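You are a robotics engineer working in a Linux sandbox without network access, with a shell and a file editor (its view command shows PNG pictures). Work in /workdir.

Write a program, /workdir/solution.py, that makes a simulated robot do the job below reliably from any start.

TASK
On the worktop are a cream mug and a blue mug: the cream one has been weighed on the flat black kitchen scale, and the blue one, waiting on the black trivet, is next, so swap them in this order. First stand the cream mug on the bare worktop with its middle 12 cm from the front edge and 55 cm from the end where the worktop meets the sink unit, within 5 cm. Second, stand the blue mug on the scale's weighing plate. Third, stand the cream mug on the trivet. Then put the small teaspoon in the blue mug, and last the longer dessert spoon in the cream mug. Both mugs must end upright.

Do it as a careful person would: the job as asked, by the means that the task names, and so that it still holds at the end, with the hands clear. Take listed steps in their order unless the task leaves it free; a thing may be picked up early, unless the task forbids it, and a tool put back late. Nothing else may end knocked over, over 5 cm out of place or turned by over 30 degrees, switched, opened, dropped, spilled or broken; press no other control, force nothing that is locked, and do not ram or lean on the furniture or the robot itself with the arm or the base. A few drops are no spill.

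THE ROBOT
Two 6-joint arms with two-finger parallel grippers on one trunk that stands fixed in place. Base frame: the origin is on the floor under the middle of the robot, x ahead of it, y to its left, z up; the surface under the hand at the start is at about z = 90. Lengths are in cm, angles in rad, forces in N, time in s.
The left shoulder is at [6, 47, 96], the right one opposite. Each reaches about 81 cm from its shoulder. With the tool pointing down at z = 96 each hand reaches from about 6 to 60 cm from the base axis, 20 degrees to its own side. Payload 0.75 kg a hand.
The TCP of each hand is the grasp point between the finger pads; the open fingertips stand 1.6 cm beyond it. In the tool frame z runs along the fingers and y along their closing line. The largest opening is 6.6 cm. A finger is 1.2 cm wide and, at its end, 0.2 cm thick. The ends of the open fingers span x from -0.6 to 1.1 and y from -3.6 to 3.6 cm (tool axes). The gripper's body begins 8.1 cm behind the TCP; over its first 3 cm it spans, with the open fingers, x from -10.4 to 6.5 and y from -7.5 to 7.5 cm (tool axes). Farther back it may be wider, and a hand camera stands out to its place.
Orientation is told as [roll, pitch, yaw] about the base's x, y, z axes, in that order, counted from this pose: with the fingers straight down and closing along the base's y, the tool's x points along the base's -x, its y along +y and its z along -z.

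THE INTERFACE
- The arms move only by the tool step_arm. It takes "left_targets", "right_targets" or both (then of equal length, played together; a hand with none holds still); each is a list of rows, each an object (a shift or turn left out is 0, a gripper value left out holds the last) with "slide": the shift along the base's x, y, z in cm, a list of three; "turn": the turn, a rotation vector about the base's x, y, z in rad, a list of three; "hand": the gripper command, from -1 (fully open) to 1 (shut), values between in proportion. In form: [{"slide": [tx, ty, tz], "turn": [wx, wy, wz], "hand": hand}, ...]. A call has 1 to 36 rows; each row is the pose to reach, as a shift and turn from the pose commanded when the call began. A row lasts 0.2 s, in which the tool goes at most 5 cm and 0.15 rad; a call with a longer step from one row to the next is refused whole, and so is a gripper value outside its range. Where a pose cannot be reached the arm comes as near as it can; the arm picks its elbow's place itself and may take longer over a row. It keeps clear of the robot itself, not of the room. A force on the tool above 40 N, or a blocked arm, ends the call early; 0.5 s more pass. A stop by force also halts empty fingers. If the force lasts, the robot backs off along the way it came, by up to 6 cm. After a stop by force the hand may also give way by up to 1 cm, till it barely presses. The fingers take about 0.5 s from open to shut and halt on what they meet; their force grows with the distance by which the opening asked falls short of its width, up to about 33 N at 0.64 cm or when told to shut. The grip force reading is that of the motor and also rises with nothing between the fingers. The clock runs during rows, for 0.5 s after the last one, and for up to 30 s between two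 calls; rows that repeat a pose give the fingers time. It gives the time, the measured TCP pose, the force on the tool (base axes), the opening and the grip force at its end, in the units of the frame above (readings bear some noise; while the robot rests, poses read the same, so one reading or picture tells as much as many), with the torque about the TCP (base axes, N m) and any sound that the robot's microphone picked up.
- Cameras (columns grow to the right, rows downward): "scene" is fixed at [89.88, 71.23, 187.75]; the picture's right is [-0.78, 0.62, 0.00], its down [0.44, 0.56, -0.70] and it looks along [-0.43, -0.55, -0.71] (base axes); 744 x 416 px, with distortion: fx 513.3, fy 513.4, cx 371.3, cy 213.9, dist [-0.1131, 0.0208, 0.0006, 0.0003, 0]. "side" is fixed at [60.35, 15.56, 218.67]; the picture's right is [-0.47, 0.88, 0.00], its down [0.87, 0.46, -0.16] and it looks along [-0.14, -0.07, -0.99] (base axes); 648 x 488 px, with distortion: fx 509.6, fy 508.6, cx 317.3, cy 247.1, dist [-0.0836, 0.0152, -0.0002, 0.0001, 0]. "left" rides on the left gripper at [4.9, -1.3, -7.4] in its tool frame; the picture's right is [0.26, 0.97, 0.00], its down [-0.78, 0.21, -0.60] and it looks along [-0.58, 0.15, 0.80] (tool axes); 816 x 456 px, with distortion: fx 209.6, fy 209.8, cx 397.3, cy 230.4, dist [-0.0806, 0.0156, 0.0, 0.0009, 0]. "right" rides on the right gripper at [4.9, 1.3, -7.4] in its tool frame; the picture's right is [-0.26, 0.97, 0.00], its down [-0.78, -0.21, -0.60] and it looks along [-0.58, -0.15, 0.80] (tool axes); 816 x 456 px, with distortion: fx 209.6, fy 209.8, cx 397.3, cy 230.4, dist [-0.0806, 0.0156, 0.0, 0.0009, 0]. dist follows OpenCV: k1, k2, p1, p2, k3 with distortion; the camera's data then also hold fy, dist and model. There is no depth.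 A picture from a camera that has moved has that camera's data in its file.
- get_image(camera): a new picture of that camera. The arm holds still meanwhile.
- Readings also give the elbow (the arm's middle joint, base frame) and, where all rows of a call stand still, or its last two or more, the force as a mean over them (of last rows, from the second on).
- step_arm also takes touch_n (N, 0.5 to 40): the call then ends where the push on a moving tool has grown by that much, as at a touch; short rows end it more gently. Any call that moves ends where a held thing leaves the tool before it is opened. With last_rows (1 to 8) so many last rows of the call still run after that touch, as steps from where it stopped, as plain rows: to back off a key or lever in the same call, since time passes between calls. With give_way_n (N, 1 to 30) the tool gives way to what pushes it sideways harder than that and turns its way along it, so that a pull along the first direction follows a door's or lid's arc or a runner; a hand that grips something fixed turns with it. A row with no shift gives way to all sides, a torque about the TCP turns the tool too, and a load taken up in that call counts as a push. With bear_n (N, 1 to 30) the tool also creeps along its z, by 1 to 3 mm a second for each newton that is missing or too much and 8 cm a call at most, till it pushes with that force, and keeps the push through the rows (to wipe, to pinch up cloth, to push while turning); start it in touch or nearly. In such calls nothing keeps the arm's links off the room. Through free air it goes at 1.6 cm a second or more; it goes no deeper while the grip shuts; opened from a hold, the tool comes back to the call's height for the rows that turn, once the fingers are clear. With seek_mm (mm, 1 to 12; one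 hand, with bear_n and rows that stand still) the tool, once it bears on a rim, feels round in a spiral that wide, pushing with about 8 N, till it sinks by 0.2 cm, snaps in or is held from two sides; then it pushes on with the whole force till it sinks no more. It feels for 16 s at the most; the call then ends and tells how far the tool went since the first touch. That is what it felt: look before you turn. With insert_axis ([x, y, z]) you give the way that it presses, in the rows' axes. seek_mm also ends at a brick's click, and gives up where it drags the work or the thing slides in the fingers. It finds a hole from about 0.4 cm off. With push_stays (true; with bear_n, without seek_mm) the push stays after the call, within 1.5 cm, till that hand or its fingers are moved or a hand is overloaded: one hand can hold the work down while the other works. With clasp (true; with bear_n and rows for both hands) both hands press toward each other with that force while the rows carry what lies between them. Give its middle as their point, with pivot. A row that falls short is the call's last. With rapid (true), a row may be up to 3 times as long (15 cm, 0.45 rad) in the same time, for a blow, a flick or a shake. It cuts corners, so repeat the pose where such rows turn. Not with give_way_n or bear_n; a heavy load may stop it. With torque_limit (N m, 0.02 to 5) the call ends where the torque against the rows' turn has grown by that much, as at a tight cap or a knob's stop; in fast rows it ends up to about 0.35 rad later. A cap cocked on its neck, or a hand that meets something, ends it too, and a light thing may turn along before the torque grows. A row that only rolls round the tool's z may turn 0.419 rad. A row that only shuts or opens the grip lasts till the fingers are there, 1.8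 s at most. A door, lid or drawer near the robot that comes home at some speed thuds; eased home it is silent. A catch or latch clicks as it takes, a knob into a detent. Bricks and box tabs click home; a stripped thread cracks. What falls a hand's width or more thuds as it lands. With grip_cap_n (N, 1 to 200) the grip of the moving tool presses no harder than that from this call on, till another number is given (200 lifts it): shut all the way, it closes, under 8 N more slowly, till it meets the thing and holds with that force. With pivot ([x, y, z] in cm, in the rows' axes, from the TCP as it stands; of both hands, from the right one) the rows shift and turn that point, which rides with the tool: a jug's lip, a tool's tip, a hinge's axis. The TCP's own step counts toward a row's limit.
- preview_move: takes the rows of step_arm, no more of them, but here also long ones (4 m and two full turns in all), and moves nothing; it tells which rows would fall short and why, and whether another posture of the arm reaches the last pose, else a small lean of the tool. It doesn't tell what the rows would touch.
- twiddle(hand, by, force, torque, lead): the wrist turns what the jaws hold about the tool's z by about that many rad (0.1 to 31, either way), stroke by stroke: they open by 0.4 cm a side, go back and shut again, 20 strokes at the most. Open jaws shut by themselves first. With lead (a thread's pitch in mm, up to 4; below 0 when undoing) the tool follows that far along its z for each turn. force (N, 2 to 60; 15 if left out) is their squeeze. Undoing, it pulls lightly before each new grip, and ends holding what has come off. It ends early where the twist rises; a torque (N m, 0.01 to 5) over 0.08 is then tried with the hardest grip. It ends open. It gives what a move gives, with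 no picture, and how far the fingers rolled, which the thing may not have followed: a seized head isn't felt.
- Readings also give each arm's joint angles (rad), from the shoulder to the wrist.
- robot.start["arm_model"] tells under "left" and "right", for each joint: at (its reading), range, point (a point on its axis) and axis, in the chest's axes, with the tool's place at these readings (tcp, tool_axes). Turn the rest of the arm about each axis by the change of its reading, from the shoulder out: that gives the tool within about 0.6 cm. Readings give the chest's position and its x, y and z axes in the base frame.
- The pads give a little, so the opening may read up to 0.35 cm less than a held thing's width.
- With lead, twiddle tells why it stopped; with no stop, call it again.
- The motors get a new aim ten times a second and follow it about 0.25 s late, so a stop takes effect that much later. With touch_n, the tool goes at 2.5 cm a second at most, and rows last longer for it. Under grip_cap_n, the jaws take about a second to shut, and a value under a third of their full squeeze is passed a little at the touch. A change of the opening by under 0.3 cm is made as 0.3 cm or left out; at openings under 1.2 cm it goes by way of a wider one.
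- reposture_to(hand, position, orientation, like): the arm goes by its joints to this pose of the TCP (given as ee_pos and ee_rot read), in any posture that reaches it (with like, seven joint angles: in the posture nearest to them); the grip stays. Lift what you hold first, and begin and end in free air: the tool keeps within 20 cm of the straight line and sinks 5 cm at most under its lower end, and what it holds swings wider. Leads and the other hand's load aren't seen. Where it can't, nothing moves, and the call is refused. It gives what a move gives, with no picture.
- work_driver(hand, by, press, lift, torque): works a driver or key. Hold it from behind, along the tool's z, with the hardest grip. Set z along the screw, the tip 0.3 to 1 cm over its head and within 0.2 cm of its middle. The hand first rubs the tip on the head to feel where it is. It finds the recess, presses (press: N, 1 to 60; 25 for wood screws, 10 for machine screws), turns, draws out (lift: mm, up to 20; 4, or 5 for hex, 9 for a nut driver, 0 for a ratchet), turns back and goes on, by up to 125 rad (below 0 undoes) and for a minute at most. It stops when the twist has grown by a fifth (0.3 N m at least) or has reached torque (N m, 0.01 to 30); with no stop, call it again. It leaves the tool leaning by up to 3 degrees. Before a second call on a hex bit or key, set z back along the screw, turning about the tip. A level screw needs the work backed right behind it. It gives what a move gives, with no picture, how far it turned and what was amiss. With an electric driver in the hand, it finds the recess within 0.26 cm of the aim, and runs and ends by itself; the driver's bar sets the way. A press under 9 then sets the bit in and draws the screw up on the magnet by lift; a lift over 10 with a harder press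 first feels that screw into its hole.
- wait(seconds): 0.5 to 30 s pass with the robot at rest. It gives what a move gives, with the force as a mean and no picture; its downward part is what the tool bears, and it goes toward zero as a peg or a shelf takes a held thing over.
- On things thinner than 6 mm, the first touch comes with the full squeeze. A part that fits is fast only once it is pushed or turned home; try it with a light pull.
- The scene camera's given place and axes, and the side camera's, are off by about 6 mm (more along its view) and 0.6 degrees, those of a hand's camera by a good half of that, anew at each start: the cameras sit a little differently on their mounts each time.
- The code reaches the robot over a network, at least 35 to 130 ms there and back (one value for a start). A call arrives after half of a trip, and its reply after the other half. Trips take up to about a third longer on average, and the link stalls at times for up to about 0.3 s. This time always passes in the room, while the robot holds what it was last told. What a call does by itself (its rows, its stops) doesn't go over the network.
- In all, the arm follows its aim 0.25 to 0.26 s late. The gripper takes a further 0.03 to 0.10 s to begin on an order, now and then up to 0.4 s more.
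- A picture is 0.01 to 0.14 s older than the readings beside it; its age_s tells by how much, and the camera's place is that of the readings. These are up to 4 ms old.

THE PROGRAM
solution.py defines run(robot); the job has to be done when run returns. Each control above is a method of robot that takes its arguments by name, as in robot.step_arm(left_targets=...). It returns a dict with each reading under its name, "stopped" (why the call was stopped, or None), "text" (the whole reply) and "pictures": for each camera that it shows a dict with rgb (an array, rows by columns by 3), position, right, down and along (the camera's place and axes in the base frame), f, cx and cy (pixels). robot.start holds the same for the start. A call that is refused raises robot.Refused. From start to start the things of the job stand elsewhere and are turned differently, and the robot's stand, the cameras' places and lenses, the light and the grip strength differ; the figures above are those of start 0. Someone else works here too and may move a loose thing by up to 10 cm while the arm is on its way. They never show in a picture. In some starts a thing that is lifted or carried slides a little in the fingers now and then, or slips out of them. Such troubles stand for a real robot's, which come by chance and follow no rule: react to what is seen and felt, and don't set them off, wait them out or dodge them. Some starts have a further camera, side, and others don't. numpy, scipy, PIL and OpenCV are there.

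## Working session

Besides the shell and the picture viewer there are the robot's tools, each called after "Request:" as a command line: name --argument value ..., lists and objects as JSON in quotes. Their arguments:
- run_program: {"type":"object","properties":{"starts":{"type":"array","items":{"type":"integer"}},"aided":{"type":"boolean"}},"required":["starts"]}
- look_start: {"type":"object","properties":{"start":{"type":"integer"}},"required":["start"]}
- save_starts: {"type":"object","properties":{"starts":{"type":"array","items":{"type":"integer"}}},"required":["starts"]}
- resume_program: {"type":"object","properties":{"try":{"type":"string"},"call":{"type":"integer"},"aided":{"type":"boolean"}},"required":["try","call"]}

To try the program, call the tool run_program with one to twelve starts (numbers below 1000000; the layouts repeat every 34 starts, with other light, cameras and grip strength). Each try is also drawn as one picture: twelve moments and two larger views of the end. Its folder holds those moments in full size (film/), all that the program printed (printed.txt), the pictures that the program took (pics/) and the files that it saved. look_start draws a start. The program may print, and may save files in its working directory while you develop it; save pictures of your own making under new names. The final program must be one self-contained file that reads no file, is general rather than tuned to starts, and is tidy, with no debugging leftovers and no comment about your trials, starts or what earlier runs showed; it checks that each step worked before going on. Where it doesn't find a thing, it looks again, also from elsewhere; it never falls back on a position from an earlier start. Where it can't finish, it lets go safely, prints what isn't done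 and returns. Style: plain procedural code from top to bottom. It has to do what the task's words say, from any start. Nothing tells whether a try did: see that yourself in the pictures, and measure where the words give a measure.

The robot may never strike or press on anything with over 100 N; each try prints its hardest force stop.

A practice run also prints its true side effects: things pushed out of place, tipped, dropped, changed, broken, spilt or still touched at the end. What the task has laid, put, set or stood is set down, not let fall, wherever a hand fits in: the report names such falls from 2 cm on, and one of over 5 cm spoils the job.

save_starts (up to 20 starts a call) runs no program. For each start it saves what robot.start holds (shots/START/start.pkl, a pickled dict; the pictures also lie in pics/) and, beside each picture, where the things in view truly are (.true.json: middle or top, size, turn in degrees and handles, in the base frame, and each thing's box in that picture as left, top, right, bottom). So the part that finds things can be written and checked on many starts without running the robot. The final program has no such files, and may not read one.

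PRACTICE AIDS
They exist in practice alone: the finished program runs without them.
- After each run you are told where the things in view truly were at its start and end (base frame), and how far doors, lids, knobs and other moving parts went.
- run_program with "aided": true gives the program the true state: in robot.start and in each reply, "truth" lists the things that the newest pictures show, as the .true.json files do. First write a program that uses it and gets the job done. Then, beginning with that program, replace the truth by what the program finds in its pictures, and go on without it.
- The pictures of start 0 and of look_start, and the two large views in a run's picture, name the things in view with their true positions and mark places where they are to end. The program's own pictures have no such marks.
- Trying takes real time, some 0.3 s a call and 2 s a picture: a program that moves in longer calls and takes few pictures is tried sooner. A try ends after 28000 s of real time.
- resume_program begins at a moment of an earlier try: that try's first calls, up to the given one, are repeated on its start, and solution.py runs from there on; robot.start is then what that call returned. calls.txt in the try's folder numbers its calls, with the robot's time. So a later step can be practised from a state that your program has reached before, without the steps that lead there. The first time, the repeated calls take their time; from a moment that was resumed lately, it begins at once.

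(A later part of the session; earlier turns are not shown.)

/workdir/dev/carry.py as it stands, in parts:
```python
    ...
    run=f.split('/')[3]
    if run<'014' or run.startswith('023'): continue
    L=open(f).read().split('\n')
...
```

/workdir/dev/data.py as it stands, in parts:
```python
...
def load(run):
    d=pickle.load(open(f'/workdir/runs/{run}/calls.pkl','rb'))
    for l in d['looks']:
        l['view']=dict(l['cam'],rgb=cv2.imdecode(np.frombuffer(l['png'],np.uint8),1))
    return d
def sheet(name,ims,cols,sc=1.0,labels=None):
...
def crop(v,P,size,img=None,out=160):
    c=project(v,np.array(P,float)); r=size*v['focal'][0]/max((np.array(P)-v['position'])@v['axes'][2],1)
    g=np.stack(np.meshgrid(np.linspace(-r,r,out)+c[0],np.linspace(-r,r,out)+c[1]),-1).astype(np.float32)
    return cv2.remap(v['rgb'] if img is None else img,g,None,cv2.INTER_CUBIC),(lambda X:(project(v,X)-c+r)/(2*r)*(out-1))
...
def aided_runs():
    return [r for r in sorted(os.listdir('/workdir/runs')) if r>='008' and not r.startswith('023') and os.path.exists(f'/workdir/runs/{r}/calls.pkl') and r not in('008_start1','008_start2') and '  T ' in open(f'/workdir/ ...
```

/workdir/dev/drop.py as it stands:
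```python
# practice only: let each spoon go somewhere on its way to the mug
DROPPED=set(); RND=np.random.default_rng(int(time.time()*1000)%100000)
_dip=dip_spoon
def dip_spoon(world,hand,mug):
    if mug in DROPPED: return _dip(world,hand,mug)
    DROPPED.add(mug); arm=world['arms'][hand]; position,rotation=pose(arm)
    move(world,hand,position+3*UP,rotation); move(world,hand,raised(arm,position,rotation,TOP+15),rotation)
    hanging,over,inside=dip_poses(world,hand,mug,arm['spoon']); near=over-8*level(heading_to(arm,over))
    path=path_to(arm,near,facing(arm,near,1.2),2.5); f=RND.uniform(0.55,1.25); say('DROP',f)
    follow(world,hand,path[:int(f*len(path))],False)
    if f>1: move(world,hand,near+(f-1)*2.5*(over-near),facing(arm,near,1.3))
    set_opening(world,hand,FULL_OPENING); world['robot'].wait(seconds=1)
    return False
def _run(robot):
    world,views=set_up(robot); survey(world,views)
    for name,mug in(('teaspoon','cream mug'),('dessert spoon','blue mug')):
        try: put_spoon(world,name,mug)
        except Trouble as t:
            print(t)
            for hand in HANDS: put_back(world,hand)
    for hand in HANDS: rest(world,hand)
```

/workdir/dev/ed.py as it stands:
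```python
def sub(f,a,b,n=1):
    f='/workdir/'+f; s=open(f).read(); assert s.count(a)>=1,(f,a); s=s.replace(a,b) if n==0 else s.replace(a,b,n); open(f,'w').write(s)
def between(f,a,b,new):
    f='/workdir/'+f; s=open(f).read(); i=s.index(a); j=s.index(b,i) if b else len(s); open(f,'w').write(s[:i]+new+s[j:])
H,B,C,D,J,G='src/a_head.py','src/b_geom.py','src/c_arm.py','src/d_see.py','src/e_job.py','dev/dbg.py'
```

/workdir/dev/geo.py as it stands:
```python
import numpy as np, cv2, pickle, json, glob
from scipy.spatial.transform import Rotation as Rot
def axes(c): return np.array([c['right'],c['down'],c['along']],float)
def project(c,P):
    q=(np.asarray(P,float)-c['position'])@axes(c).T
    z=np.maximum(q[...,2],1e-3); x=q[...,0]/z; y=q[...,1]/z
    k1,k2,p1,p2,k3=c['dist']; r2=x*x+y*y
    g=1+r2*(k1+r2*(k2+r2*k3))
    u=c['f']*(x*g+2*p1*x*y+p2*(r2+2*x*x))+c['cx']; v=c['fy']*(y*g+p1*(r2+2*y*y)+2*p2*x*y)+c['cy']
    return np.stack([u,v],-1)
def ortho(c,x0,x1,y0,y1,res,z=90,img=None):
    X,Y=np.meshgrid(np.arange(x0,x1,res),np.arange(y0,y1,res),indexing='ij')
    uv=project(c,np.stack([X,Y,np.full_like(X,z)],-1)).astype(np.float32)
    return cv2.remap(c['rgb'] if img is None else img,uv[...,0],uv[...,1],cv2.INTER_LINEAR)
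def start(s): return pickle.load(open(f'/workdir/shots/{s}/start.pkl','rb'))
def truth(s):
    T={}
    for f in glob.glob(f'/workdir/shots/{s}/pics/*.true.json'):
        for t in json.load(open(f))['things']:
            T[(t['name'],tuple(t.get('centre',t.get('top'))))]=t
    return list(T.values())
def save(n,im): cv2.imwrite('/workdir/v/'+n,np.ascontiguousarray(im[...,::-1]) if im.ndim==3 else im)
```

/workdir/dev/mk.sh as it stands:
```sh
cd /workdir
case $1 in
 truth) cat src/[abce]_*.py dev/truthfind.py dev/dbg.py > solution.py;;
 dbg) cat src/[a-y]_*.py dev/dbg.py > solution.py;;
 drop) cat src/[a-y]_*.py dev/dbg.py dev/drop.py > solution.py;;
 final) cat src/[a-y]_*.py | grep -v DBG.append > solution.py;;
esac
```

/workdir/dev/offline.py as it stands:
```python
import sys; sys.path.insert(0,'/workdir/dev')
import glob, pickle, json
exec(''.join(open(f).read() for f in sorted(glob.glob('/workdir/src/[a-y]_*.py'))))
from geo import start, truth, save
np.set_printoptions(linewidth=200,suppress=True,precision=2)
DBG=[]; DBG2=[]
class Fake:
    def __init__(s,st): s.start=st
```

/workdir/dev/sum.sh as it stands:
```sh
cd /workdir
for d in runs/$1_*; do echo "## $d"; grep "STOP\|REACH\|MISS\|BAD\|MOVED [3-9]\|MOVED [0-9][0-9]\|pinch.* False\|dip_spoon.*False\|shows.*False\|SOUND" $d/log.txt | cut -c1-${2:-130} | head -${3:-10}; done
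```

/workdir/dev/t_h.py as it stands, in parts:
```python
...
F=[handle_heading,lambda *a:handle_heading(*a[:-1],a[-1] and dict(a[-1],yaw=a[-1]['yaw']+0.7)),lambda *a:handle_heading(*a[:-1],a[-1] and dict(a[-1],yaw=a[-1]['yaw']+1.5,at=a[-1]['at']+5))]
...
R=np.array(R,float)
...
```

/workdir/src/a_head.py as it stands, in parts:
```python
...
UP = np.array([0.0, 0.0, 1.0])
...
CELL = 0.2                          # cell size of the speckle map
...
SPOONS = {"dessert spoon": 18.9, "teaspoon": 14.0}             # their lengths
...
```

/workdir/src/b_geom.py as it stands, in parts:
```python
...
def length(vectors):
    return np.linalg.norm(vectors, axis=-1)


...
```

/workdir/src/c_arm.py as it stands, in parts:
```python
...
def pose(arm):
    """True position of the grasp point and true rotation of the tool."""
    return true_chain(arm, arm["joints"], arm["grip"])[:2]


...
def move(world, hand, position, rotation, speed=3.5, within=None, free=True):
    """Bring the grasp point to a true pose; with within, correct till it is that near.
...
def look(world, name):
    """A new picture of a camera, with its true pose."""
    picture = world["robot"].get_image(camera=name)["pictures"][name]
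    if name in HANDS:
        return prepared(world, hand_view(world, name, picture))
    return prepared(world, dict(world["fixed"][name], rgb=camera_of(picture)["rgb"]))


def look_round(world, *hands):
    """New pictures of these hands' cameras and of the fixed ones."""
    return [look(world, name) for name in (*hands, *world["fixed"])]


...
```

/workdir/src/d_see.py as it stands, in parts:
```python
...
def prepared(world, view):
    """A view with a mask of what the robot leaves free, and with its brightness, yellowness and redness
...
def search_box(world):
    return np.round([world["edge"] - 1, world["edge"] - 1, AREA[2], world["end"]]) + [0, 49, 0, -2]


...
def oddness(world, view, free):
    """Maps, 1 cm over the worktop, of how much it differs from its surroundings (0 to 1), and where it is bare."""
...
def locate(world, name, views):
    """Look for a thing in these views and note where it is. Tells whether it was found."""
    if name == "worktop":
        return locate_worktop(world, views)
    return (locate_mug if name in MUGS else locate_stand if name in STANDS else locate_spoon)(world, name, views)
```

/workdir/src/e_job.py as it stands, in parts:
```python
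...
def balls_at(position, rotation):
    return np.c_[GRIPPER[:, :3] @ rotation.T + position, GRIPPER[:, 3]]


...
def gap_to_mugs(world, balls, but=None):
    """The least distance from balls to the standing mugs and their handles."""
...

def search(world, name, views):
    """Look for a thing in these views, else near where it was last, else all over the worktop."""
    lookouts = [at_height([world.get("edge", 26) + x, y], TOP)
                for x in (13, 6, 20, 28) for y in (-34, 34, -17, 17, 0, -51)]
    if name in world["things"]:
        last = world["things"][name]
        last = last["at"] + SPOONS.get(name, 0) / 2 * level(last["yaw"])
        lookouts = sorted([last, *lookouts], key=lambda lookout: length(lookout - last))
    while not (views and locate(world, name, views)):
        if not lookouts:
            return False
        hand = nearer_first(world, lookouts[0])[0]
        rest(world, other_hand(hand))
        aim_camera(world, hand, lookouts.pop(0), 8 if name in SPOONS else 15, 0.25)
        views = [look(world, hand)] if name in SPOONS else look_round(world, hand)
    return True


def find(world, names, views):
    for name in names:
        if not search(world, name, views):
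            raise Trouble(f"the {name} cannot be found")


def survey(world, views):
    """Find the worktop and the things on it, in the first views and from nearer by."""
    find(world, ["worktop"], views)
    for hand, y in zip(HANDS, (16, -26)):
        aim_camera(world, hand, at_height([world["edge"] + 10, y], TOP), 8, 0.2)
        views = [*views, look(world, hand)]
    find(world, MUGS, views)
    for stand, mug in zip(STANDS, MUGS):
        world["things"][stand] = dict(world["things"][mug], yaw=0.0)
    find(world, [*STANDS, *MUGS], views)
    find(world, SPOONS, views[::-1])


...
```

```bash
cd /workdir; sh dev/sum.sh 029 150 6; awk '/== put_spoon/{f=1} f' runs/029_start16/log.txt | grep -v "view\|  move" | cut -c1-170 | head -50; grep "loc.*spoon" runs/029_start16/log.txt | head -4
```

```text
## runs/029_start134
## runs/029_start153
## runs/029_start156
## runs/029_start16
 loc #4 teaspoon MISS rlrlff [ 0.08  0.   13.65] best [30.9  25.69 43.02 31.97] 4.2s
 loc #7 teaspoon MISS r [ 0.58  1.   12.83] best [ 45.06 -53.31  43.79 -40.55] 1.1s
 loc #10 teaspoon MISS l [ 0.11  0.   11.81] best [55.91 19.67 44.1  19.66] 1.0s
 loc #13 teaspoon MISS r [ 0.21  1.   13.43] best [ 52.08 -18.97  38.99 -15.94] 0.6s
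 -> pinch_handle left teaspoon False cpu 40
 loc #115 teaspoon MISS l [ 0.1   1.   20.58] best [38.07 20.12 58.62 18.89] 1.0s
## runs/029_start31
   STOP 124 stopped in row 3 (right hand): the held thing left the tool; the commanded pose is now the measured one
 -> dip_spoon right cream mug False cpu 38
   STOP 138 stopped in row 3 (right hand): the held thing left the tool; the commanded pose is now the measured one
 -> dip_spoon right cream mug False cpu 40
## runs/029_start33
   STOP 124 stopped in row 1 (right hand): the force on the tool passed its limit at 40 N (the readings are from after the stop); the commanded pose i
 shows cream mug False [36.81]
== put_spoon teaspoon blue mug
 loc #101 teaspoon ok l [ 0.75  1.   14.1 ] at [31.2 24.7 90. ] 19 err [-0.2 -0.2  0. ] 2 0.5s
 -> plan_spoon teaspoon blue mug ('left', ([42.42, 28.48, 91.6 ]), ([ 0.,  0., -1.])) cpu 39
 loc #105 teaspoon ok l [ 1.17  1.   14.07] at [31.2 24.8 90. ] 17 err [-0.2 -0.2  0. ] 0 0.5s
      T 107 teaspoon (30.2, 22.1, 90.7) -160.0 13
  ease [-0.02 -0.03  0.  ] F [-2.4, 0.9, 3.0]
  shut 0.0 25.9 F [-1.5, 2.2, 1.6]
 -> pinch_handle left teaspoon False cpu 40
 loc #115 teaspoon MISS l [ 0.1   1.   20.58] best [38.07 20.12 58.62 18.89] 1.0s
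 loc #117 teaspoon MISS l [ 0.11  1.   10.64] best [25.4  22.45 20.11 13.21] 1.1s
 loc #119 teaspoon MISS l [ 0.14  0.   11.05] best [38.95 19.31 50.   19.6 ] 1.0s
 loc #121 teaspoon MISS l [ 0.1   0.   12.09] best [36.92 18.95 49.01 19.39] 1.0s
 loc #123 teaspoon MISS l [ 0.09  1.   12.68] best [49.96 18.6  37.29 19.16] 0.9s
 loc #125 teaspoon MISS l [ 0.34  1.   12.22] best [21.32 22.08 21.01  9.86] 1.1s
 loc #127 teaspoon MISS l [ 0.11  0.   12.24] best [36.76 24.65 24.54 23.88] 0.9s
 loc #129 teaspoon MISS l [ 0.07  0.   20.86] best [24.8  18.53 45.65 18.88] 1.1s
 loc #131 teaspoon MISS l [ 0.09  0.3  14.53] best [60.06  6.52 60.36 21.06] 1.0s
 loc #134 teaspoon MISS r [ 0.13  0.71 11.58] best [39.13  0.05 50.69 -0.57] 1.0s
 loc #136 teaspoon MISS r [ 0.15  0.   13.66] best [23.54 19.62 35.44 12.92] 1.0s
 loc #138 teaspoon MISS r [ 0.18  1.   13.59] best [ 51.82 -19.28  39.29 -14.  ] 1.0s
 loc #140 teaspoon MISS r [ 0.2   1.   12.47] best [ 51.66 -19.43  40.31 -14.24] 1.0s
 loc #142 teaspoon MISS r [ 0.18  0.98 20.69] best [ 52.53 -18.75  32.44 -13.79] 1.0s
 loc #144 teaspoon MISS r [ 0.26  1.   12.33] best [ 53.03 -19.85  41.26 -16.18] 1.0s
 loc #146 teaspoon MISS r [ 0.09  1.   14.32] best [ 43.04  -0.9   35.81 -13.27] 1.0s
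 loc #148 teaspoon MISS r [ 0.54  0.2  13.32] best [25.28 17.14 36.35 24.57] 1.0s
 loc #150 teaspoon MISS r [ 0.65  1.   21.09] best [ 42.71 -70.45  44.89 -49.47] 1.0s
 loc #152 teaspoon MISS r [ 0.1   1.   13.57] best [ 30.42 -35.1   43.69 -37.94] 1.0s
 loc #154 teaspoon MISS r [ 0.63  1.   11.83] best [ 44.74 -68.17  44.2  -56.35] 1.1s
 loc #156 teaspoon MISS r [ 0.48  1.   14.46] best [ 36.93 -30.36  51.28 -28.57] 0.9s
 loc #158 teaspoon MISS r [ 0.16  1.   12.59] best [ 49.69 -18.83  37.79 -14.73] 0.9s
 loc #160 teaspoon MISS r [ 0.16  0.   18.84] best [ 52.68 -19.31  33.98 -17.02] 1.1s
 loc #162 teaspoon MISS r [ 0.11  0.   19.87] best [ 31.61 -34.97  11.76 -34.01] 0.7s
 loc #164 teaspoon MISS r [ 0.16  0.   19.33] best [ 55.71 -19.4   36.39 -20.08] 1.1s
 loc #167 blue mug ok l [ 1.1   0.78 -0.03] at [47.7  9.2 91.8] -70 err [-0.2 -0.1  0. ] 2 0.1s
 shows blue mug False [1.52]
 loc #169 blue mug ok l [ 1.13  0.78 -0.  ] at [47.7  9.2 91.8] -80 err [-0.2 -0.   0. ] -8 0.1s
 shows blue mug False [27.28]
 loc #172 blue mug ok r [1.04 0.72 0.  ] at [47.7  9.  91.8] -70 err [-0.3 -0.3  0. ] 2 0.1s
 shows blue mug False [1.72]
 loc #174 blue mug ok r [1.05 0.72 0.  ] at [47.7  9.  91.8] -70 err [-0.2 -0.3  0. ] 2 0.1s
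 shows blue mug False [1.86]
 -> spoon_is_in left blue mug False cpu 82
 loc #4 dessert spoon ok rlrlff [ 1.03  1.   18.4 ] at [ 23.5 -32.9  90. ] 11 err [-0.5  0.   0. ] 0 0.4s
 loc #4 teaspoon MISS rlrlff [ 0.08  0.   13.65] best [30.9  25.69 43.02 31.97] 4.2s
 loc #7 teaspoon MISS r [ 0.58  1.   12.83] best [ 45.06 -53.31  43.79 -40.55] 1.1s
 loc #10 teaspoon MISS l [ 0.11  0.   11.81] best [55.91 19.67 44.1  19.66] 1.0s
```

```bash
cd /workdir/dev; cat > v_sp.py <<'E'
from data import *
run,name=sys.argv[1],sys.argv[2]; calls=list(map(int,sys.argv[3:])); d=load(run); ims=[]; lab=[]
for l in d['looks']:
    if l['call'] in calls and 'hand' in l['view']:
        t=[t for t in l['truth'] if t['name']==name]
        if not t: continue
        v=prepared({'arms':l['arms']},l['view']); P=t[0]['centre']
        ims.append(crop(v,P,11,out=300)[0]); lab.append(f"{l['call']} {v['matched']} d{length(v['position']-P):.0f}")
        w={'edge':float(open(f'/workdir/runs/{run}/log.txt').read().split(' loc worktop True ')[1].split()[0]),'end':float(open(f'/workdir/runs/{run}/log.txt').read().split(' loc worktop True ')[1].split()[1])}
        ch=oddness(w,v,v['free']); c=((np.array(P[:2])-search_box(w)[::2])/CELL).astype(int); ch=np.pad(ch,((60,60),(60,60),(0,0)))[c[0]:c[0]+120,c[1]:c[1]+120][::-1,::-1]
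        ims.append(cv2.resize(np.dstack([ch[...,0]*255,ch[...,0]*255,ch[...,0]*195+60*ch[...,1]]),(300,300))); lab.append('')
sheet('a.png',ims,4,labels=lab)
E
python v_sp.py 029_start16 teaspoon 4 10 101 105 115 117 123 125 148; grep "loc worktop" ../runs/029_start16/log.txt
```

```text
 loc worktop True 21.910430238409003 59.86974879016017 (22.0, 60.0)
```

View /workdir/v/a.png

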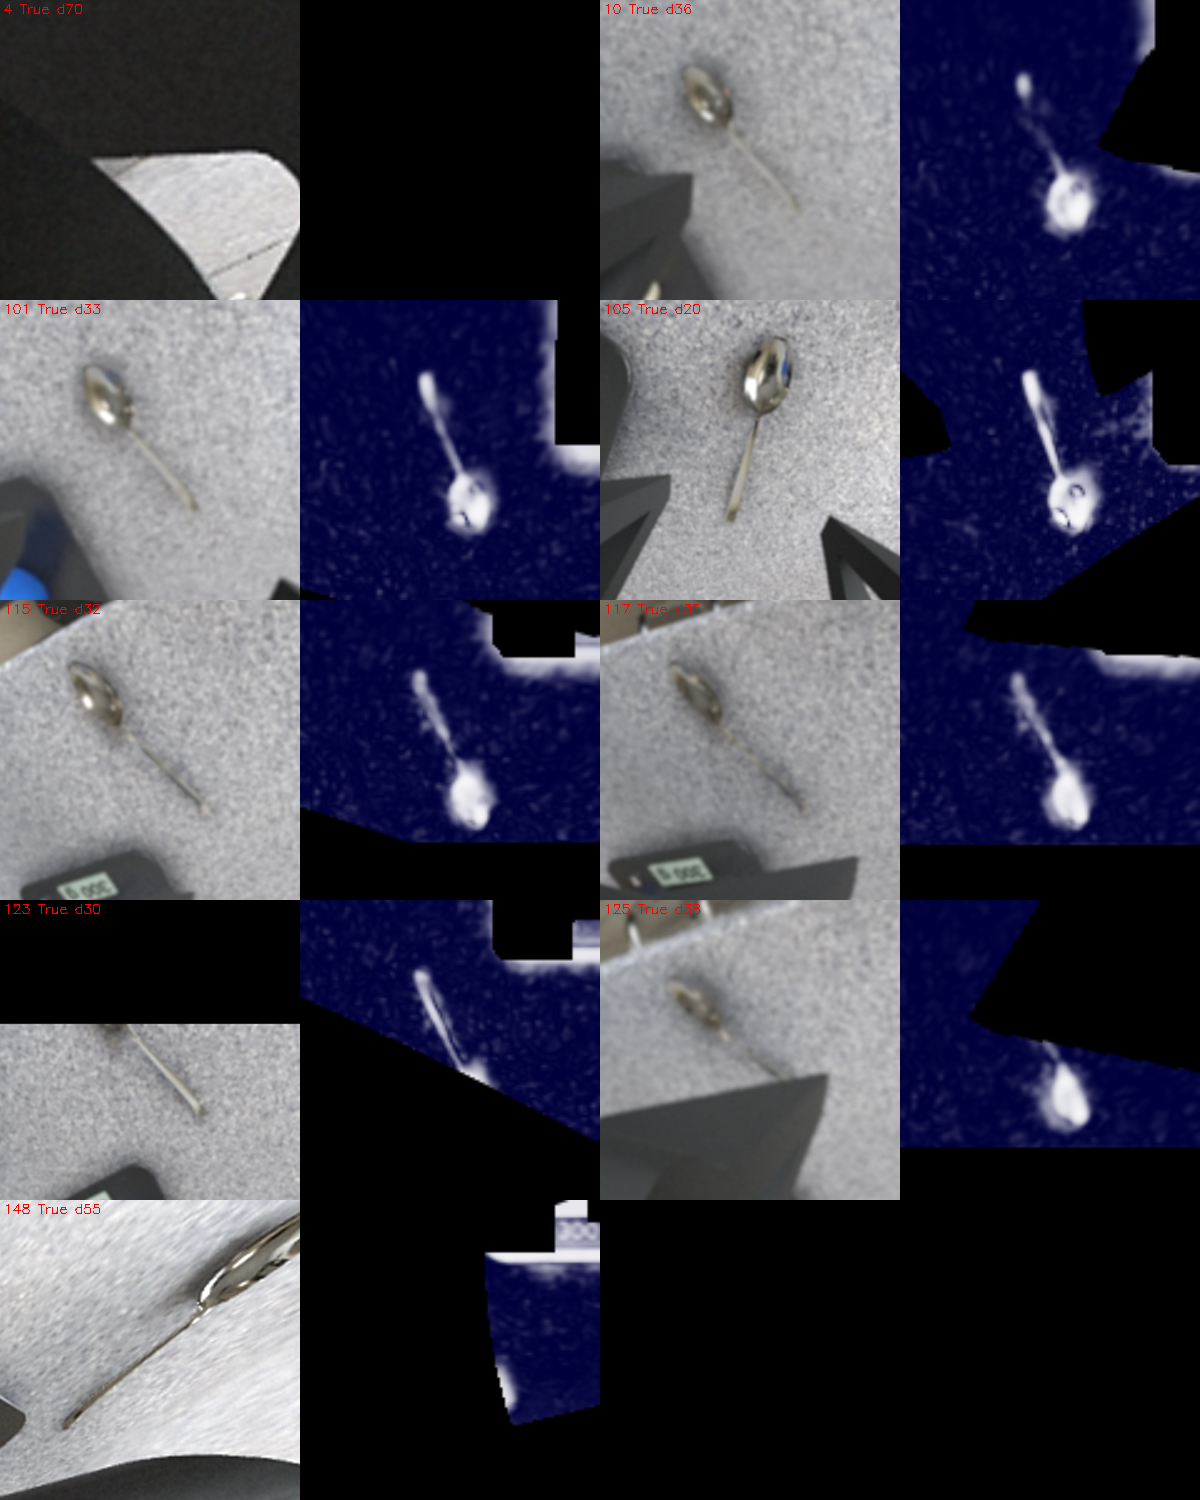

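```bash
cd /workdir/dev; cat t_spoon2.py; cat sp_data.py; python - <<'E'
from data import *
import offline
d=load('029_start16')
for l in d['looks']:
    if l['call'] in (10,101,105,115,117,119,121) and 'hand' in l['view']:
        w={'arms':l['arms'],'things':dict(l['things']),'edge':21.9,'end':59.9}; v=prepared(w,l['view']); offline.DBG.clear()
        print(l['call'],locate(w,'teaspoon',[v]),[(x[1].round(1),round(x[2],2),round(float(x[3]),2),round(x[4],1)) for x in offline.DBG][:1])
E
```

```text
from data import *
import offline,time
from multiprocessing import Pool
cv2.setNumThreads(1)
S=pickle.load(open('/workdir/cache/spoons.pkl','rb'))
def view_of(s): return prepared({'arms':s['arms']},dict(s['view'],rgb=cv2.imdecode(np.frombuffer(s['png'],np.uint8),1)))
def one(i):
    s=S[i]; v=view_of(s); SPOONS_=dict(SPOONS); DBG.clear()
    class No(dict):
        def __getitem__(s,k): return 99 if k=='x' else dict.__getitem__(s,k)
    offline.SPOONS=No(SPOONS_); locate_spoon(s['world'],'x',[v]); offline.SPOONS=SPOONS_
    out=[]
    for _,b,sc,sight,L,*extra in DBG:
        way=b[2:]-b[:2]; row=[i,*s['tag'],0,sc,sight,L,0,0,0,length(at_height((b[:2]+b[2:])/2,TOP)-v['position']),*b,*extra]
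        for n,t in s['spoons'].items():
            mid=t['at'][:2]+SPOONS[n]/2*level(t['yaw'])[:2]
            if length((b[:2]+b[2:])/2-mid)<9:
                g=b[:2]+way*0.3*(1-SPOONS[n]/L)+way/L*SPOON_GRIP
                er=at_height(g-(t['at']+SPOON_GRIP*level(t['yaw']))[:2],0)@turn(UP*t['yaw']); dy=np.degrees(wrap(np.arctan2(way[1],way[0])-t['yaw']))
                row[3]=1 if abs(dy)<10 and abs(er[1])<1.5 else 0.5; row[7:10]=[L-SPOONS[n],er[0],er[1]]
        out.append(row)
    return out
if __name__=='__main__':
    t=time.time()
    with Pool(2) as p: R=np.array(sum(p.map(one,range(len(S)),4),[]))
    np.save('/tmp/sp.npy',R); print(round(time.time()-t),'s',len(R))
from data import *
S=[]
def add(v,T,tag):
    sp={k:T[k] for k in SPOONS if k in T and T[k]['tilt']<8 and T[k]['at'][2]<90.3}
    w={'edge':T['edge'],'end':T['end'],'things':{k:T[k] for k in MUGS+STANDS}}
    vis={}
    for k,s in sp.items():
        P=s['at']+np.outer(np.linspace(0,1,12)*SPOONS[k],level(s['yaw']))+UP
        vis[k]=(sample(free_of_mugs(w,v,MUGS),project(v,P)[None]).mean(),length(P.mean(0)-v['position']))
    S.append(dict(tag=tag,png=cv2.imencode('.png',v['rgb'])[1].tobytes(),view={k:x for k,x in v.items() if k not in('rgb','colour','free')},arms=ARMS,world=w,spoons=sp,vis=vis))
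for s in range(60):
    w,V=ready(s); T=start_truth(s); ARMS=w['arms']
    for v in V[-2:]: add(v,T,(s,0))
for run in aided_runs():
    d=load(run); T=match_truth(d['looks'][0]); n=0; seen=set()
    for l in d['looks'][4:]:
        T.update(match_truth(l)); ARMS=l['arms']
        if l['name'] in HANDS and min(a['opening'] for a in ARMS.values())>6:
            key=(l['name'],*np.round(l['view']['position']/3))
            if key in seen or pose(ARMS[l['name']])[1][2,2]>-0.93 or l['where'][0]=='pinch_rim': continue
            if l['where'][0]=='look_round' and l['where'][1]!='find': continue
            seen.add(key); add(prepared({'arms':ARMS},l['view']),T,(int(run.split('start')[1]),l['call']))
pickle.dump(S,open('/workdir/cache/spoons.pkl','wb')); print(len(S))
10 False [(array([31.4, 24.7, 44.6, 29.2]), np.float64(0.57), 1.0, np.float64(13.9))]
101 True [(array([31.2, 24.7, 44.6, 29.2]), np.float64(0.75), 1.0, np.float64(14.1))]
105 True [(array([31.2, 24.8, 44.6, 29. ]), np.float64(1.17), 1.0, np.float64(14.1))]
115 False [(array([23.6, 19.5, 36.5, 24.4]), np.float64(0.69), 1.0, np.float64(13.8))]
117 False [(array([24. , 19.4, 36.2, 24.5]), np.float64(0.69), 1.0, np.float64(13.3))]
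119 False [(array([24.8, 19.5, 36.3, 24.6]), np.float64(0.51), 0.0, np.float64(12.6))]
121 False [(array([23.7, 19.4, 36.4, 24.7]), np.float64(0.7), 1.0, np.float64(13.7))]
```

```bash
cd /workdir/dev; sed -i "s/not r.startswith('023')/r[:3] not in('023','027','028')/" data.py; time python sp_data.py; time python t_spoon2.py; cat > t_sp3.py <<'E'
from data import *
S=pickle.load(open('/workdir/cache/spoons.pkl','rb')); R=np.load('/tmp/sp.npy')
okL=np.minimum(abs(R[:,6]-14),abs(R[:,6]-18.9))<2
T=R[(R[:,3]==1)&(R[:,5]>0.4)&okL]; F=R[(R[:,3]==0)&(R[:,5]>0.4)&okL]; H=R[(R[:,3]==0.5)&(R[:,5]>0.4)&okL]
for lo,hi in((0,26),(26,32),(32,36),(36,42),(42,60)):
    X=T[(T[:,10]>lo)&(T[:,10]<=hi)]; print(lo,hi,len(X),np.percentile(X[:,4],[0,1,5,25,50]))
print('false',len(F),[(t,int((F[:,4]>t).sum())) for t in(.4,.45,.5,.55,.6,.65,.7)]); print('half',[(t,int((H[:,4]>t).sum())) for t in(.4,.45,.5,.55,.6,.65,.7)])
for r in F[np.argsort(-F[:,4])][:25]:
    w=S[int(r[0])]['world']; print(r[1:3],'%.2f L%.1f d%.0f'%(r[4],r[6],r[10]),(r[11:15]-np.tile([w['edge'],w['end']],2)).round())
E
python t_sp3.py
```

```text
1036
437 s 2072
0 26 214 [0.14 0.81 1.07 1.25 1.37]
26 32 73 [0.9  0.92 0.96 1.1  1.24]
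32 36 356 [0.06 0.55 0.82 1.08 1.23]
36 42 59 [0.1  0.11 0.42 0.72 1.01]
42 60 62 [0.11 0.3  0.45 0.78 0.97]
false 610 [(0.4, 125), (0.45, 108), (0.5, 98), (0.55, 84), (0.6, 61), (0.65, 42), (0.7, 26)]
half [(0.4, 18), (0.45, 12), (0.5, 10), (0.55, 10), (0.6, 9), (0.65, 4), (0.7, 4)]
[226. 104.] 1.44 L14.1 d20 [  9. -24.   1. -36.]
[104. 133.] 1.40 L13.9 d33 [  2. -21.  10. -32.]
[135. 103.] 1.39 L14.2 d21 [ 17. -41.   6. -33.]
[104. 112.] 1.37 L14.1 d20 [  1. -21.  11. -32.]
[111. 290.] 1.34 L19.0 d21 [ 17. -81.  -0. -88.]
[145. 138.] 1.34 L19.1 d21 [ 17. -80.  -1. -88.]
[265. 162.] 1.34 L18.6 d32 [   4. -107.    9.  -89.]
[111. 201.] 1.33 L14.0 d20 [  4. -35.   6. -49.]
[114. 140.] 1.32 L18.8 d22 [ 15. -65.  17. -83.]
[ 14. 190.] 1.31 L19.3 d21 [ 13. -85.   3. -68.]
[111. 197.] 1.26 L14.2 d34 [  4. -35.   6. -49.]
[252. 104.] 1.24 L14.0 d20 [ 11. -33.   7. -46.]
[152. 132.] 1.23 L19.0 d21 [ -1. -98.  18. -96.]
[108. 171.] 1.23 L18.7 d21 [ 17. -71.  -1. -77.]
[ 29. 133.] 1.21 L19.2 d21 [   8. -104.   14.  -86.]
[113. 122.] 1.19 L14.3 d20 [ 26. -29.  16. -40.]
[111. 222.] 1.16 L13.9 d20 [  5. -35.   6. -48.]
[108. 122.] 1.13 L14.1 d20 [  6. -31.  20. -35.]
[111. 126.] 1.12 L13.9 d20 [  6. -33.   4. -47.]
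[120.   4.] 0.86 L13.8 d46 [ 26. -90.  39. -88.]
[108. 131.] 0.86 L13.6 d20 [  0. -35.  14. -37.]
[145. 158.] 0.82 L14.6 d34 [ 11. -82.  -1. -90.]
[119.   4.] 0.79 L19.8 d46 [ 22. -90.  42. -89.]
[27.  4.] 0.78 L20.3 d46 [ 21. -90.  42. -88.]
[ 23. 128.] 0.72 L18.0 d36 [  2. -68.   0. -50.]
real	2m12.806s
user	2m6.148s
sys	0m4.214s

real	7m18.617s
user	13m6.736s
sys	1m1.126s
```

```bash
cd /workdir/dev; cat >> t_sp3.py <<'E'
print('----')
out=[]
for r in F[F[:,4]>0.5]:
    w=S[int(r[0])]['world']; e=r[11:15]-np.tile([w['edge'],w['end']],2); mat=(max(e[0],e[2])>20) and min(e[1],e[3])<-86
    out.append((mat,r[4],r[10]))
    if not mat and r[4]<0.8: print(r[1:3],'%.2f L%.1f d%.0f'%(r[4],r[6],r[10]),e.round())
out=np.array(out); M=out[out[:,0]==1]; print('mat',len(M),np.percentile(M[:,1],[0,50,100]),np.percentile(M[:,2],[0,10,50,100]))
for r in H[H[:,4]>0.5]: print('half',r[1:3],'%.2f L%.1f d%.0f'%(r[4],r[6],r[10]),r[7:10])
X=T[(T[:,10]<37)&(T[:,4]<0.8)]; print(X[:,[1,2,4,6,10]])
E
python t_sp3.py | sed -n '/----/,$p'
```

```text
----
[20.  0.] 0.60 L20.3 d36 [   1. -112.   -1. -133.]
[42.  0.] 0.54 L17.9 d44 [  6. -83. -11. -88.]
[ 20. 154.] 0.66 L12.4 d33 [   0. -113.   -1. -100.]
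[33. 64.] 0.53 L15.5 d47 [ 11. -54.  17. -68.]
[ 23. 128.] 0.72 L18.0 d36 [  2. -68.   0. -50.]
[ 30. 104.] 0.54 L12.2 d45 [11. -3. -2. -2.]
[ 31. 117.] 0.66 L14.6 d41 [   1.  -94.    1. -108.]
[117. 120.] 0.63 L12.2 d46 [23. -5. 35. -1.]
[120. 104.] 0.51 L14.3 d40 [  1. -63.   0. -78.]
[226.  90.] 0.68 L13.0 d39 [  1. -51.  -0. -64.]
[226. 104.] 0.66 L12.1 d39 [  1. -52.  -0. -64.]
[252. 135.] 0.56 L19.1 d38 [  4. -71.   1. -52.]
[265. 187.] 0.54 L13.2 d43 [15. -2. 28.  0.]
[295.   4.] 0.70 L17.6 d36 [  1. -57.   0. -75.]
[295. 131.] 0.66 L14.7 d39 [  0. -56.   0. -70.]
[132.   4.] 0.56 L15.9 d39 [  0. -61.  -0. -45.]
[149.   2.] 0.54 L12.5 d36 [  0. -27.   0. -39.]
[149.  89.] 0.59 L12.6 d24 [  1. -26.   1. -14.]
[151. 119.] 0.54 L13.3 d49 [32. -4. 45. -1.]
[ 31. 118.] 0.66 L14.8 d40 [   1.  -93.    1. -108.]
[ 31. 132.] 0.67 L15.2 d41 [   1.  -94.    1. -109.]
mat 56 [0.51 0.6  0.86] [30.11 36.68 45.37 52.44]
half [36.  0.] 0.56 L12.6 d54 [-1.41 -9.14  0.38]
half [55.  0.] 0.62 L12.2 d51 [-1.79 -8.77 -0.46]
half [ 9. 93.] 0.63 L19.5 d50 [ 0.61 -1.08 -3.4 ]
half [29. 89.] 0.62 L12.8 d54 [-6.15 -1.6  -0.64]
half [113.  90.] 0.62 L12.3 d49 [-6.6  -3.1   0.48]
half [116.  93.] 0.91 L12.8 d49 [-6.06 -1.46  0.5 ]
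half [252.  90.] 0.77 L12.6 d49 [-6.31 -1.71  0.17]
half [137.  94.] 0.88 L15.4 d46 [-3.51 -2.27  0.  ]
half [149.  85.] 0.62 L12.4 d31 [ -1.59 -11.82   7.76]
half [150.  99.] 0.98 L12.2 d49 [-6.67 -1.56 -0.14]
[[  7.     2.     0.71  14.26  35.11]
 [ 25.     2.     0.64  14.68  36.11]
 [ 33.    44.     0.7   13.9   36.82]
 [ 16.     2.     0.7   14.16  35.02]
 [ 16.    17.     0.56  14.17  35.6 ]
 [ 16.    27.     0.78  13.92  33.57]
 [ 19.     2.     0.06  12.48  33.52]
 [ 22.    85.     0.14  18.23  32.77]
 [  3.    89.     0.79  14.22  20.96]
 [108.     2.     0.64  14.48  36.43]
 [109.    86.     0.08  13.71  33.55]
 [110.    92.     0.14  13.22  20.17]
 [110.   152.     0.8   18.97  36.39]
 [108.     2.     0.62  14.65  36.36]
 [117.   116.     0.8   14.18  33.35]
 [230.    90.     0.17  13.58  20.43]
 [136.    85.     0.77  14.12  33.4 ]
 [142.     2.     0.75  13.98  36.65]
 [143.    19.     0.54  13.32  35.29]
 [143.    35.     0.73  13.52  35.18]
 [143.   115.     0.77  14.    33.87]
 [ 16.     2.     0.69  14.12  34.51]
 [ 16.    10.     0.57  13.89  36.83]
 [ 16.    16.     0.74  14.11  33.48]
 [ 16.   101.     0.75  14.1   33.92]]
```

```bash
cd /workdir/dev; python - <<'E'
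from ed import *
sub(J,'''def search(world, name, views):''','''def look_closely(world, hand):
    """Pictures of a hand's camera from where it stands and, first in the list, from lower down if there is room."""
    views = [look(world, hand)]
    position, rotation = pose(world["arms"][hand])
    if gap_to_mugs(world, balls_at(position - 20 * UP, rotation)) > 5:
        move(world, hand, position - 9 * UP, rotation)
        views.insert(0, look(world, hand))
    return views


def search(world, name, views):''')
sub(J,'''views = [look(world, hand)] if name in SPOONS else look_round(world, hand)''','''views = look_closely(world, hand) if name in SPOONS else look_round(world, hand)''')
sub(J,'''    find(world, SPOONS, views[::-1])
''','''    for name in SPOONS:
        search(world, name, views[::-1])
''')
E
cd ..; sh dev/mk.sh dbg; for s in 153 156 134; do grep "shut\|way_for\|plan_carry" runs/029_start$s/log.txt | cut -c1-120 | head -14; done; grep -B6 -A6 "STOP" runs/029_start33/log.txt | cut -c1-200
```

```text
 -> plan_carry cream mug ('left', (0.33161255787892263), 1, ([ 0., -0.,  0.])) cpu 13
  shut 0.59 27.6 F [17.8, -12.1, 0.8]
 -> way_for_mug cream mug [([49.73,  9.5 , 94.2 ])] cpu 15
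 -> plan_carry cream mug ('left', (0.33161255787892263), 1, ([ 0., -0.,  0.])) cpu 17
  shut 0.62 28.2 F [11.6, -9.0, 11.3]
 -> way_for_mug cream mug [([31.24,  5.83, 94.2 ])] cpu 19
 -> plan_carry blue mug scale ('right', (0.8028514559173916), 1, ([-1.76, -2.26, -0.  ])) cpu 22
  shut 0.55 28.2 F [-0.3, -0.8, 5.6]
 -> way_for_mug blue mug [([48.01,  7.13, 94.2 ])] cpu 24
 -> plan_carry cream mug trivet ('right', (0.2792526803190927), 1, ([0., 0., 0.])) cpu 27
  shut 0.57 28.3 F [-4.5, -7.6, 1.7]
 -> way_for_mug cream mug [([31.5 ,  5.89, 94.2 ])] cpu 28
 -> plan_carry cream mug trivet ('right', (0.3839724354387525), 1, ([0., 0., 0.])) cpu 31
  shut 0.66 28.4 F [-6.6, -18.5, -0.8]
 -> plan_carry cream mug ('left', (0.5410520681182421), 1, ([ 0., -0.,  0.])) cpu 14
  shut 0.67 22.9 F [16.5, -11.1, 1.8]
 -> way_for_mug cream mug [([54.57, 10.2 , 94.2 ])] cpu 16
 -> plan_carry cream mug ('left', (0.5410520681182421), 1, ([ 0., -0.,  0.])) cpu 18
  shut 0.67 23.6 F [24.9, -16.6, 4.7]
 -> way_for_mug cream mug [([36.08, 10.66, 94.2 ])] cpu 19
 -> plan_carry blue mug scale ('right', (0.5410520681182421), 1, ([-20.58, -16.92,  -1.8 ])) cpu 22
  shut 0.62 23.2 F [19.3, 14.1, 5.1]
 -> way_for_mug blue mug [([34.08, -6.84, 94.2 ])] cpu 23
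 -> plan_carry blue mug scale ('left', (0.4886921905584123), 1, ([ 0., -0.,  0.])) cpu 26
  shut 0.53 23.2 F [6.8, -9.7, 11.8]
 -> way_for_mug blue mug [([48.17, -2.23, 94.2 ]), ([54.68, 10.07, 94.2 ])] cpu 28
 -> plan_carry cream mug trivet ('right', (0.5934119456780721), 1, ([0., 0., 0.])) cpu 31
  shut 0.67 22.8 F [0.9, 1.8, 5.7]
 -> plan_carry cream mug ('left', (0.4886921905584123), 1, ([ 0., -0.,  0.])) cpu 15
  shut 0.59 26.4 F [8.0, -5.2, 9.8]
 -> way_for_mug cream mug [([35.98, 10.92, 94.2 ])] cpu 17
 -> plan_carry blue mug scale ('right', (0.5934119456780721), 1, ([-20.76, -16.69,  -1.8 ])) cpu 20
  shut 0.6 26.3 F [7.0, 5.4, -0.4]
 -> way_for_mug blue mug [([33.98, -6.08, 94.2 ])] cpu 21
 -> plan_carry blue mug scale ('left', (0.5410520681182421), 1, ([ 0., -0.,  0.])) cpu 24
  shut 0.55 26.2 F [12.7, -19.3, 3.3]
 -> way_for_mug blue mug [([46.25,  0.12, 94.2 ]), ([54.74, 10.61, 94.2 ])] cpu 26
 -> plan_carry cream mug trivet ('right', (0.5934119456780721), 1, ([0., 0., 0.])) cpu 30
  shut 0.52 26.4 F [1.9, 4.5, 8.0]
 -> way_for_mug cream mug [([54.92, -7.24, 94.2 ])] cpu 31
  shut 0.81 25.9 F [-0.5, 0.4, 5.2]
  shut 0.81 26.4 F [3.9, 3.5, 9.0]
  move r #118 x1 t=204.3 [ 25.4 -46.2 102.6] err [0.07 0.1  0.07] [-0.1 -0.   0.1] lag [-13.   1.   2.   4.  -6. -11.] w 6.6 F [0.1, 2.2, 6.3]
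  view r #119 True dp [-0.01 -0.02  0.06] dr [ 0.   0.1 -0.1] grip [0.16 0.31 0.21]
 loc #119 dessert spoon ok r [ 1.34  1.   18.98] at [ 25.1 -53.   90. ] 88 err [ 0. -0.  0.] -0 0.4s
  move r #121 x1 t=209.2 [ 25.6 -41.2  93.1] err [0.08 0.11 0.01] [-0.  -0.2 -0.7] lag [ -5.  -1.   3.   6.  -3. -13.] w 3.2 F [1.9, -2.8, 7.1]
  move r #122 x1 t=210.6 [ 25.6 -41.2  91.4] err [ 0.02 -0.02  0.23] [ 0.1 -0.3 -0.5] lag [ -8.   9.   5.   4.  -8. -11.] w 3.26 F [1.9, 3.6, 22.3]
  ease [-0.    0.01 -0.  ] F [0.4, 2.5, 12.2]
   STOP 124 stopped in row 1 (right hand): the force on the tool passed its limit at 40 N (the readings are from after the stop); the commanded pose is now the measured one
  ease [-0.  0. -0.] F [0.6, 0.9, -5.4]
      T 126 spoon (25.4, -43.5, 90.9) -92.0 1
  shut 0.78 32.7 F [0.6, 2.2, 0.1]
 -> pinch_handle right dessert spoon True cpu 35
      T 127 spoon (25.6, -43.6, 94.1) -92.0 2
  move r #127 x1 t=215.8 [ 25.4 -41.2  94.6] err [ 0.33 -0.07  0.21] [ 0.3 -0.5 -0.2] lag [ -8. -20. -17.  -1.   4.  -6.] w 0.78 F [0.2, 1.4, -11.1]
```

```bash
cd /workdir/dev; sed -i "s/run.startswith('023')/run[:3] in('023','027','028')/" carry.py; cat > carry2.py <<'E'
import pickle,sys,subprocess
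subprocess.run([sys.executable,'carry.py'],capture_output=True)
for r in pickle.load(open('/tmp/carry.pkl','rb')):
    if r[0]>=sys.argv[1] and (len(sys.argv)>2 or r[5] or abs(r[6][0][0]-r[4])>0.07 or min(s[1] for s in r[6][:-1] or r[6])<98.2): print(*r[:6],' '.join('%.2f/%.1f/%d'%s for s in r[6]))
E
python carry2.py 29 all
```

```text
29/134 c 28 26.4 0.59 0 0.55/98.5/1 0.55/98.8/2 0.55/94.9/3
29/134 b 34 26.3 0.6 0 0.59/99.0/1 0.59/99.2/2 0.60/94.8/0
29/134 b 31 26.2 0.55 0 0.48/99.5/5 0.48/99.3/5 0.48/99.1/5 0.48/97.0/6
29/134 c 34 26.4 0.52 0 0.50/98.9/3 0.50/98.9/1 0.50/96.6/2
29/153 c 19 27.6 0.59 0 0.48/97.8/1 0.46/97.2/2 0.46/96.6/0
29/153 c 19 28.2 0.62 0 0.59/99.0/1 0.59/99.0/1 0.59/94.7/0
29/153 b 46 28.2 0.55 0 0.55/99.0/1 0.55/98.7/0 0.55/96.6/1
29/153 c 16 28.3 0.57 0 0.35/96.3/9 0.35/95.9/9 0.40/94.9/4
29/153 c 22 28.4 0.66 0 0.66/98.9/2 0.66/99.0/2 0.66/98.8/2 0.66/96.6/1
29/156 c 31 22.9 0.67 0 0.56/99.1/5 0.56/99.1/5 0.53/97.0/6
29/156 c 31 23.6 0.67 0 0.64/99.1/3 0.45/97.3/9 0.42/94.9/2
29/156 b 31 23.2 0.62 0 0.62/98.9/2 0.56/97.8/12 0.56/95.0/10
29/156 b 28 23.2 0.53 0 0.50/99.1/3 0.50/99.1/3 0.50/99.1/3 0.50/96.8/3
29/156 c 34 22.8 0.67 0 0.48/98.9/12 0.48/97.9/10 0.48/95.0/10
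29/156 c 40 23.4 0.73 0 0.73/99.3/4 0.59/98.9/11 0.62/96.8/10
29/16 c 16 32.9 0.54 0 0.53/98.8/2 0.53/99.0/2 0.54/94.7/0
29/16 b 49 33.4 0.66 0 0.54/99.2/5 0.34/96.9/6 0.34/96.7/5
29/16 c 22 32.4 0.58 0 0.58/99.4/6 0.42/98.8/10 0.41/96.8/11
29/31 c 31 29.3 0.64 0 0.58/99.6/5 0.58/99.7/5 0.56/95.1/5
29/31 b 31 28.9 0.7 0 0.70/99.4/2 0.70/98.7/1 0.70/96.6/2
29/31 c 16 28.8 0.52 0 0.50/99.4/1 0.50/98.6/1 0.52/96.5/0
29/33 c 25 32.9 0.51 0 0.48/98.9/4 0.48/99.2/5 0.48/94.9/4
29/33 b 25 33.2 0.65 0 0.65/99.5/3 0.65/98.7/3 0.65/96.7/4
29/33 c 16 32.9 0.58 0 0.61/99.3/3 0.58/98.8/1 0.58/96.6/2
```

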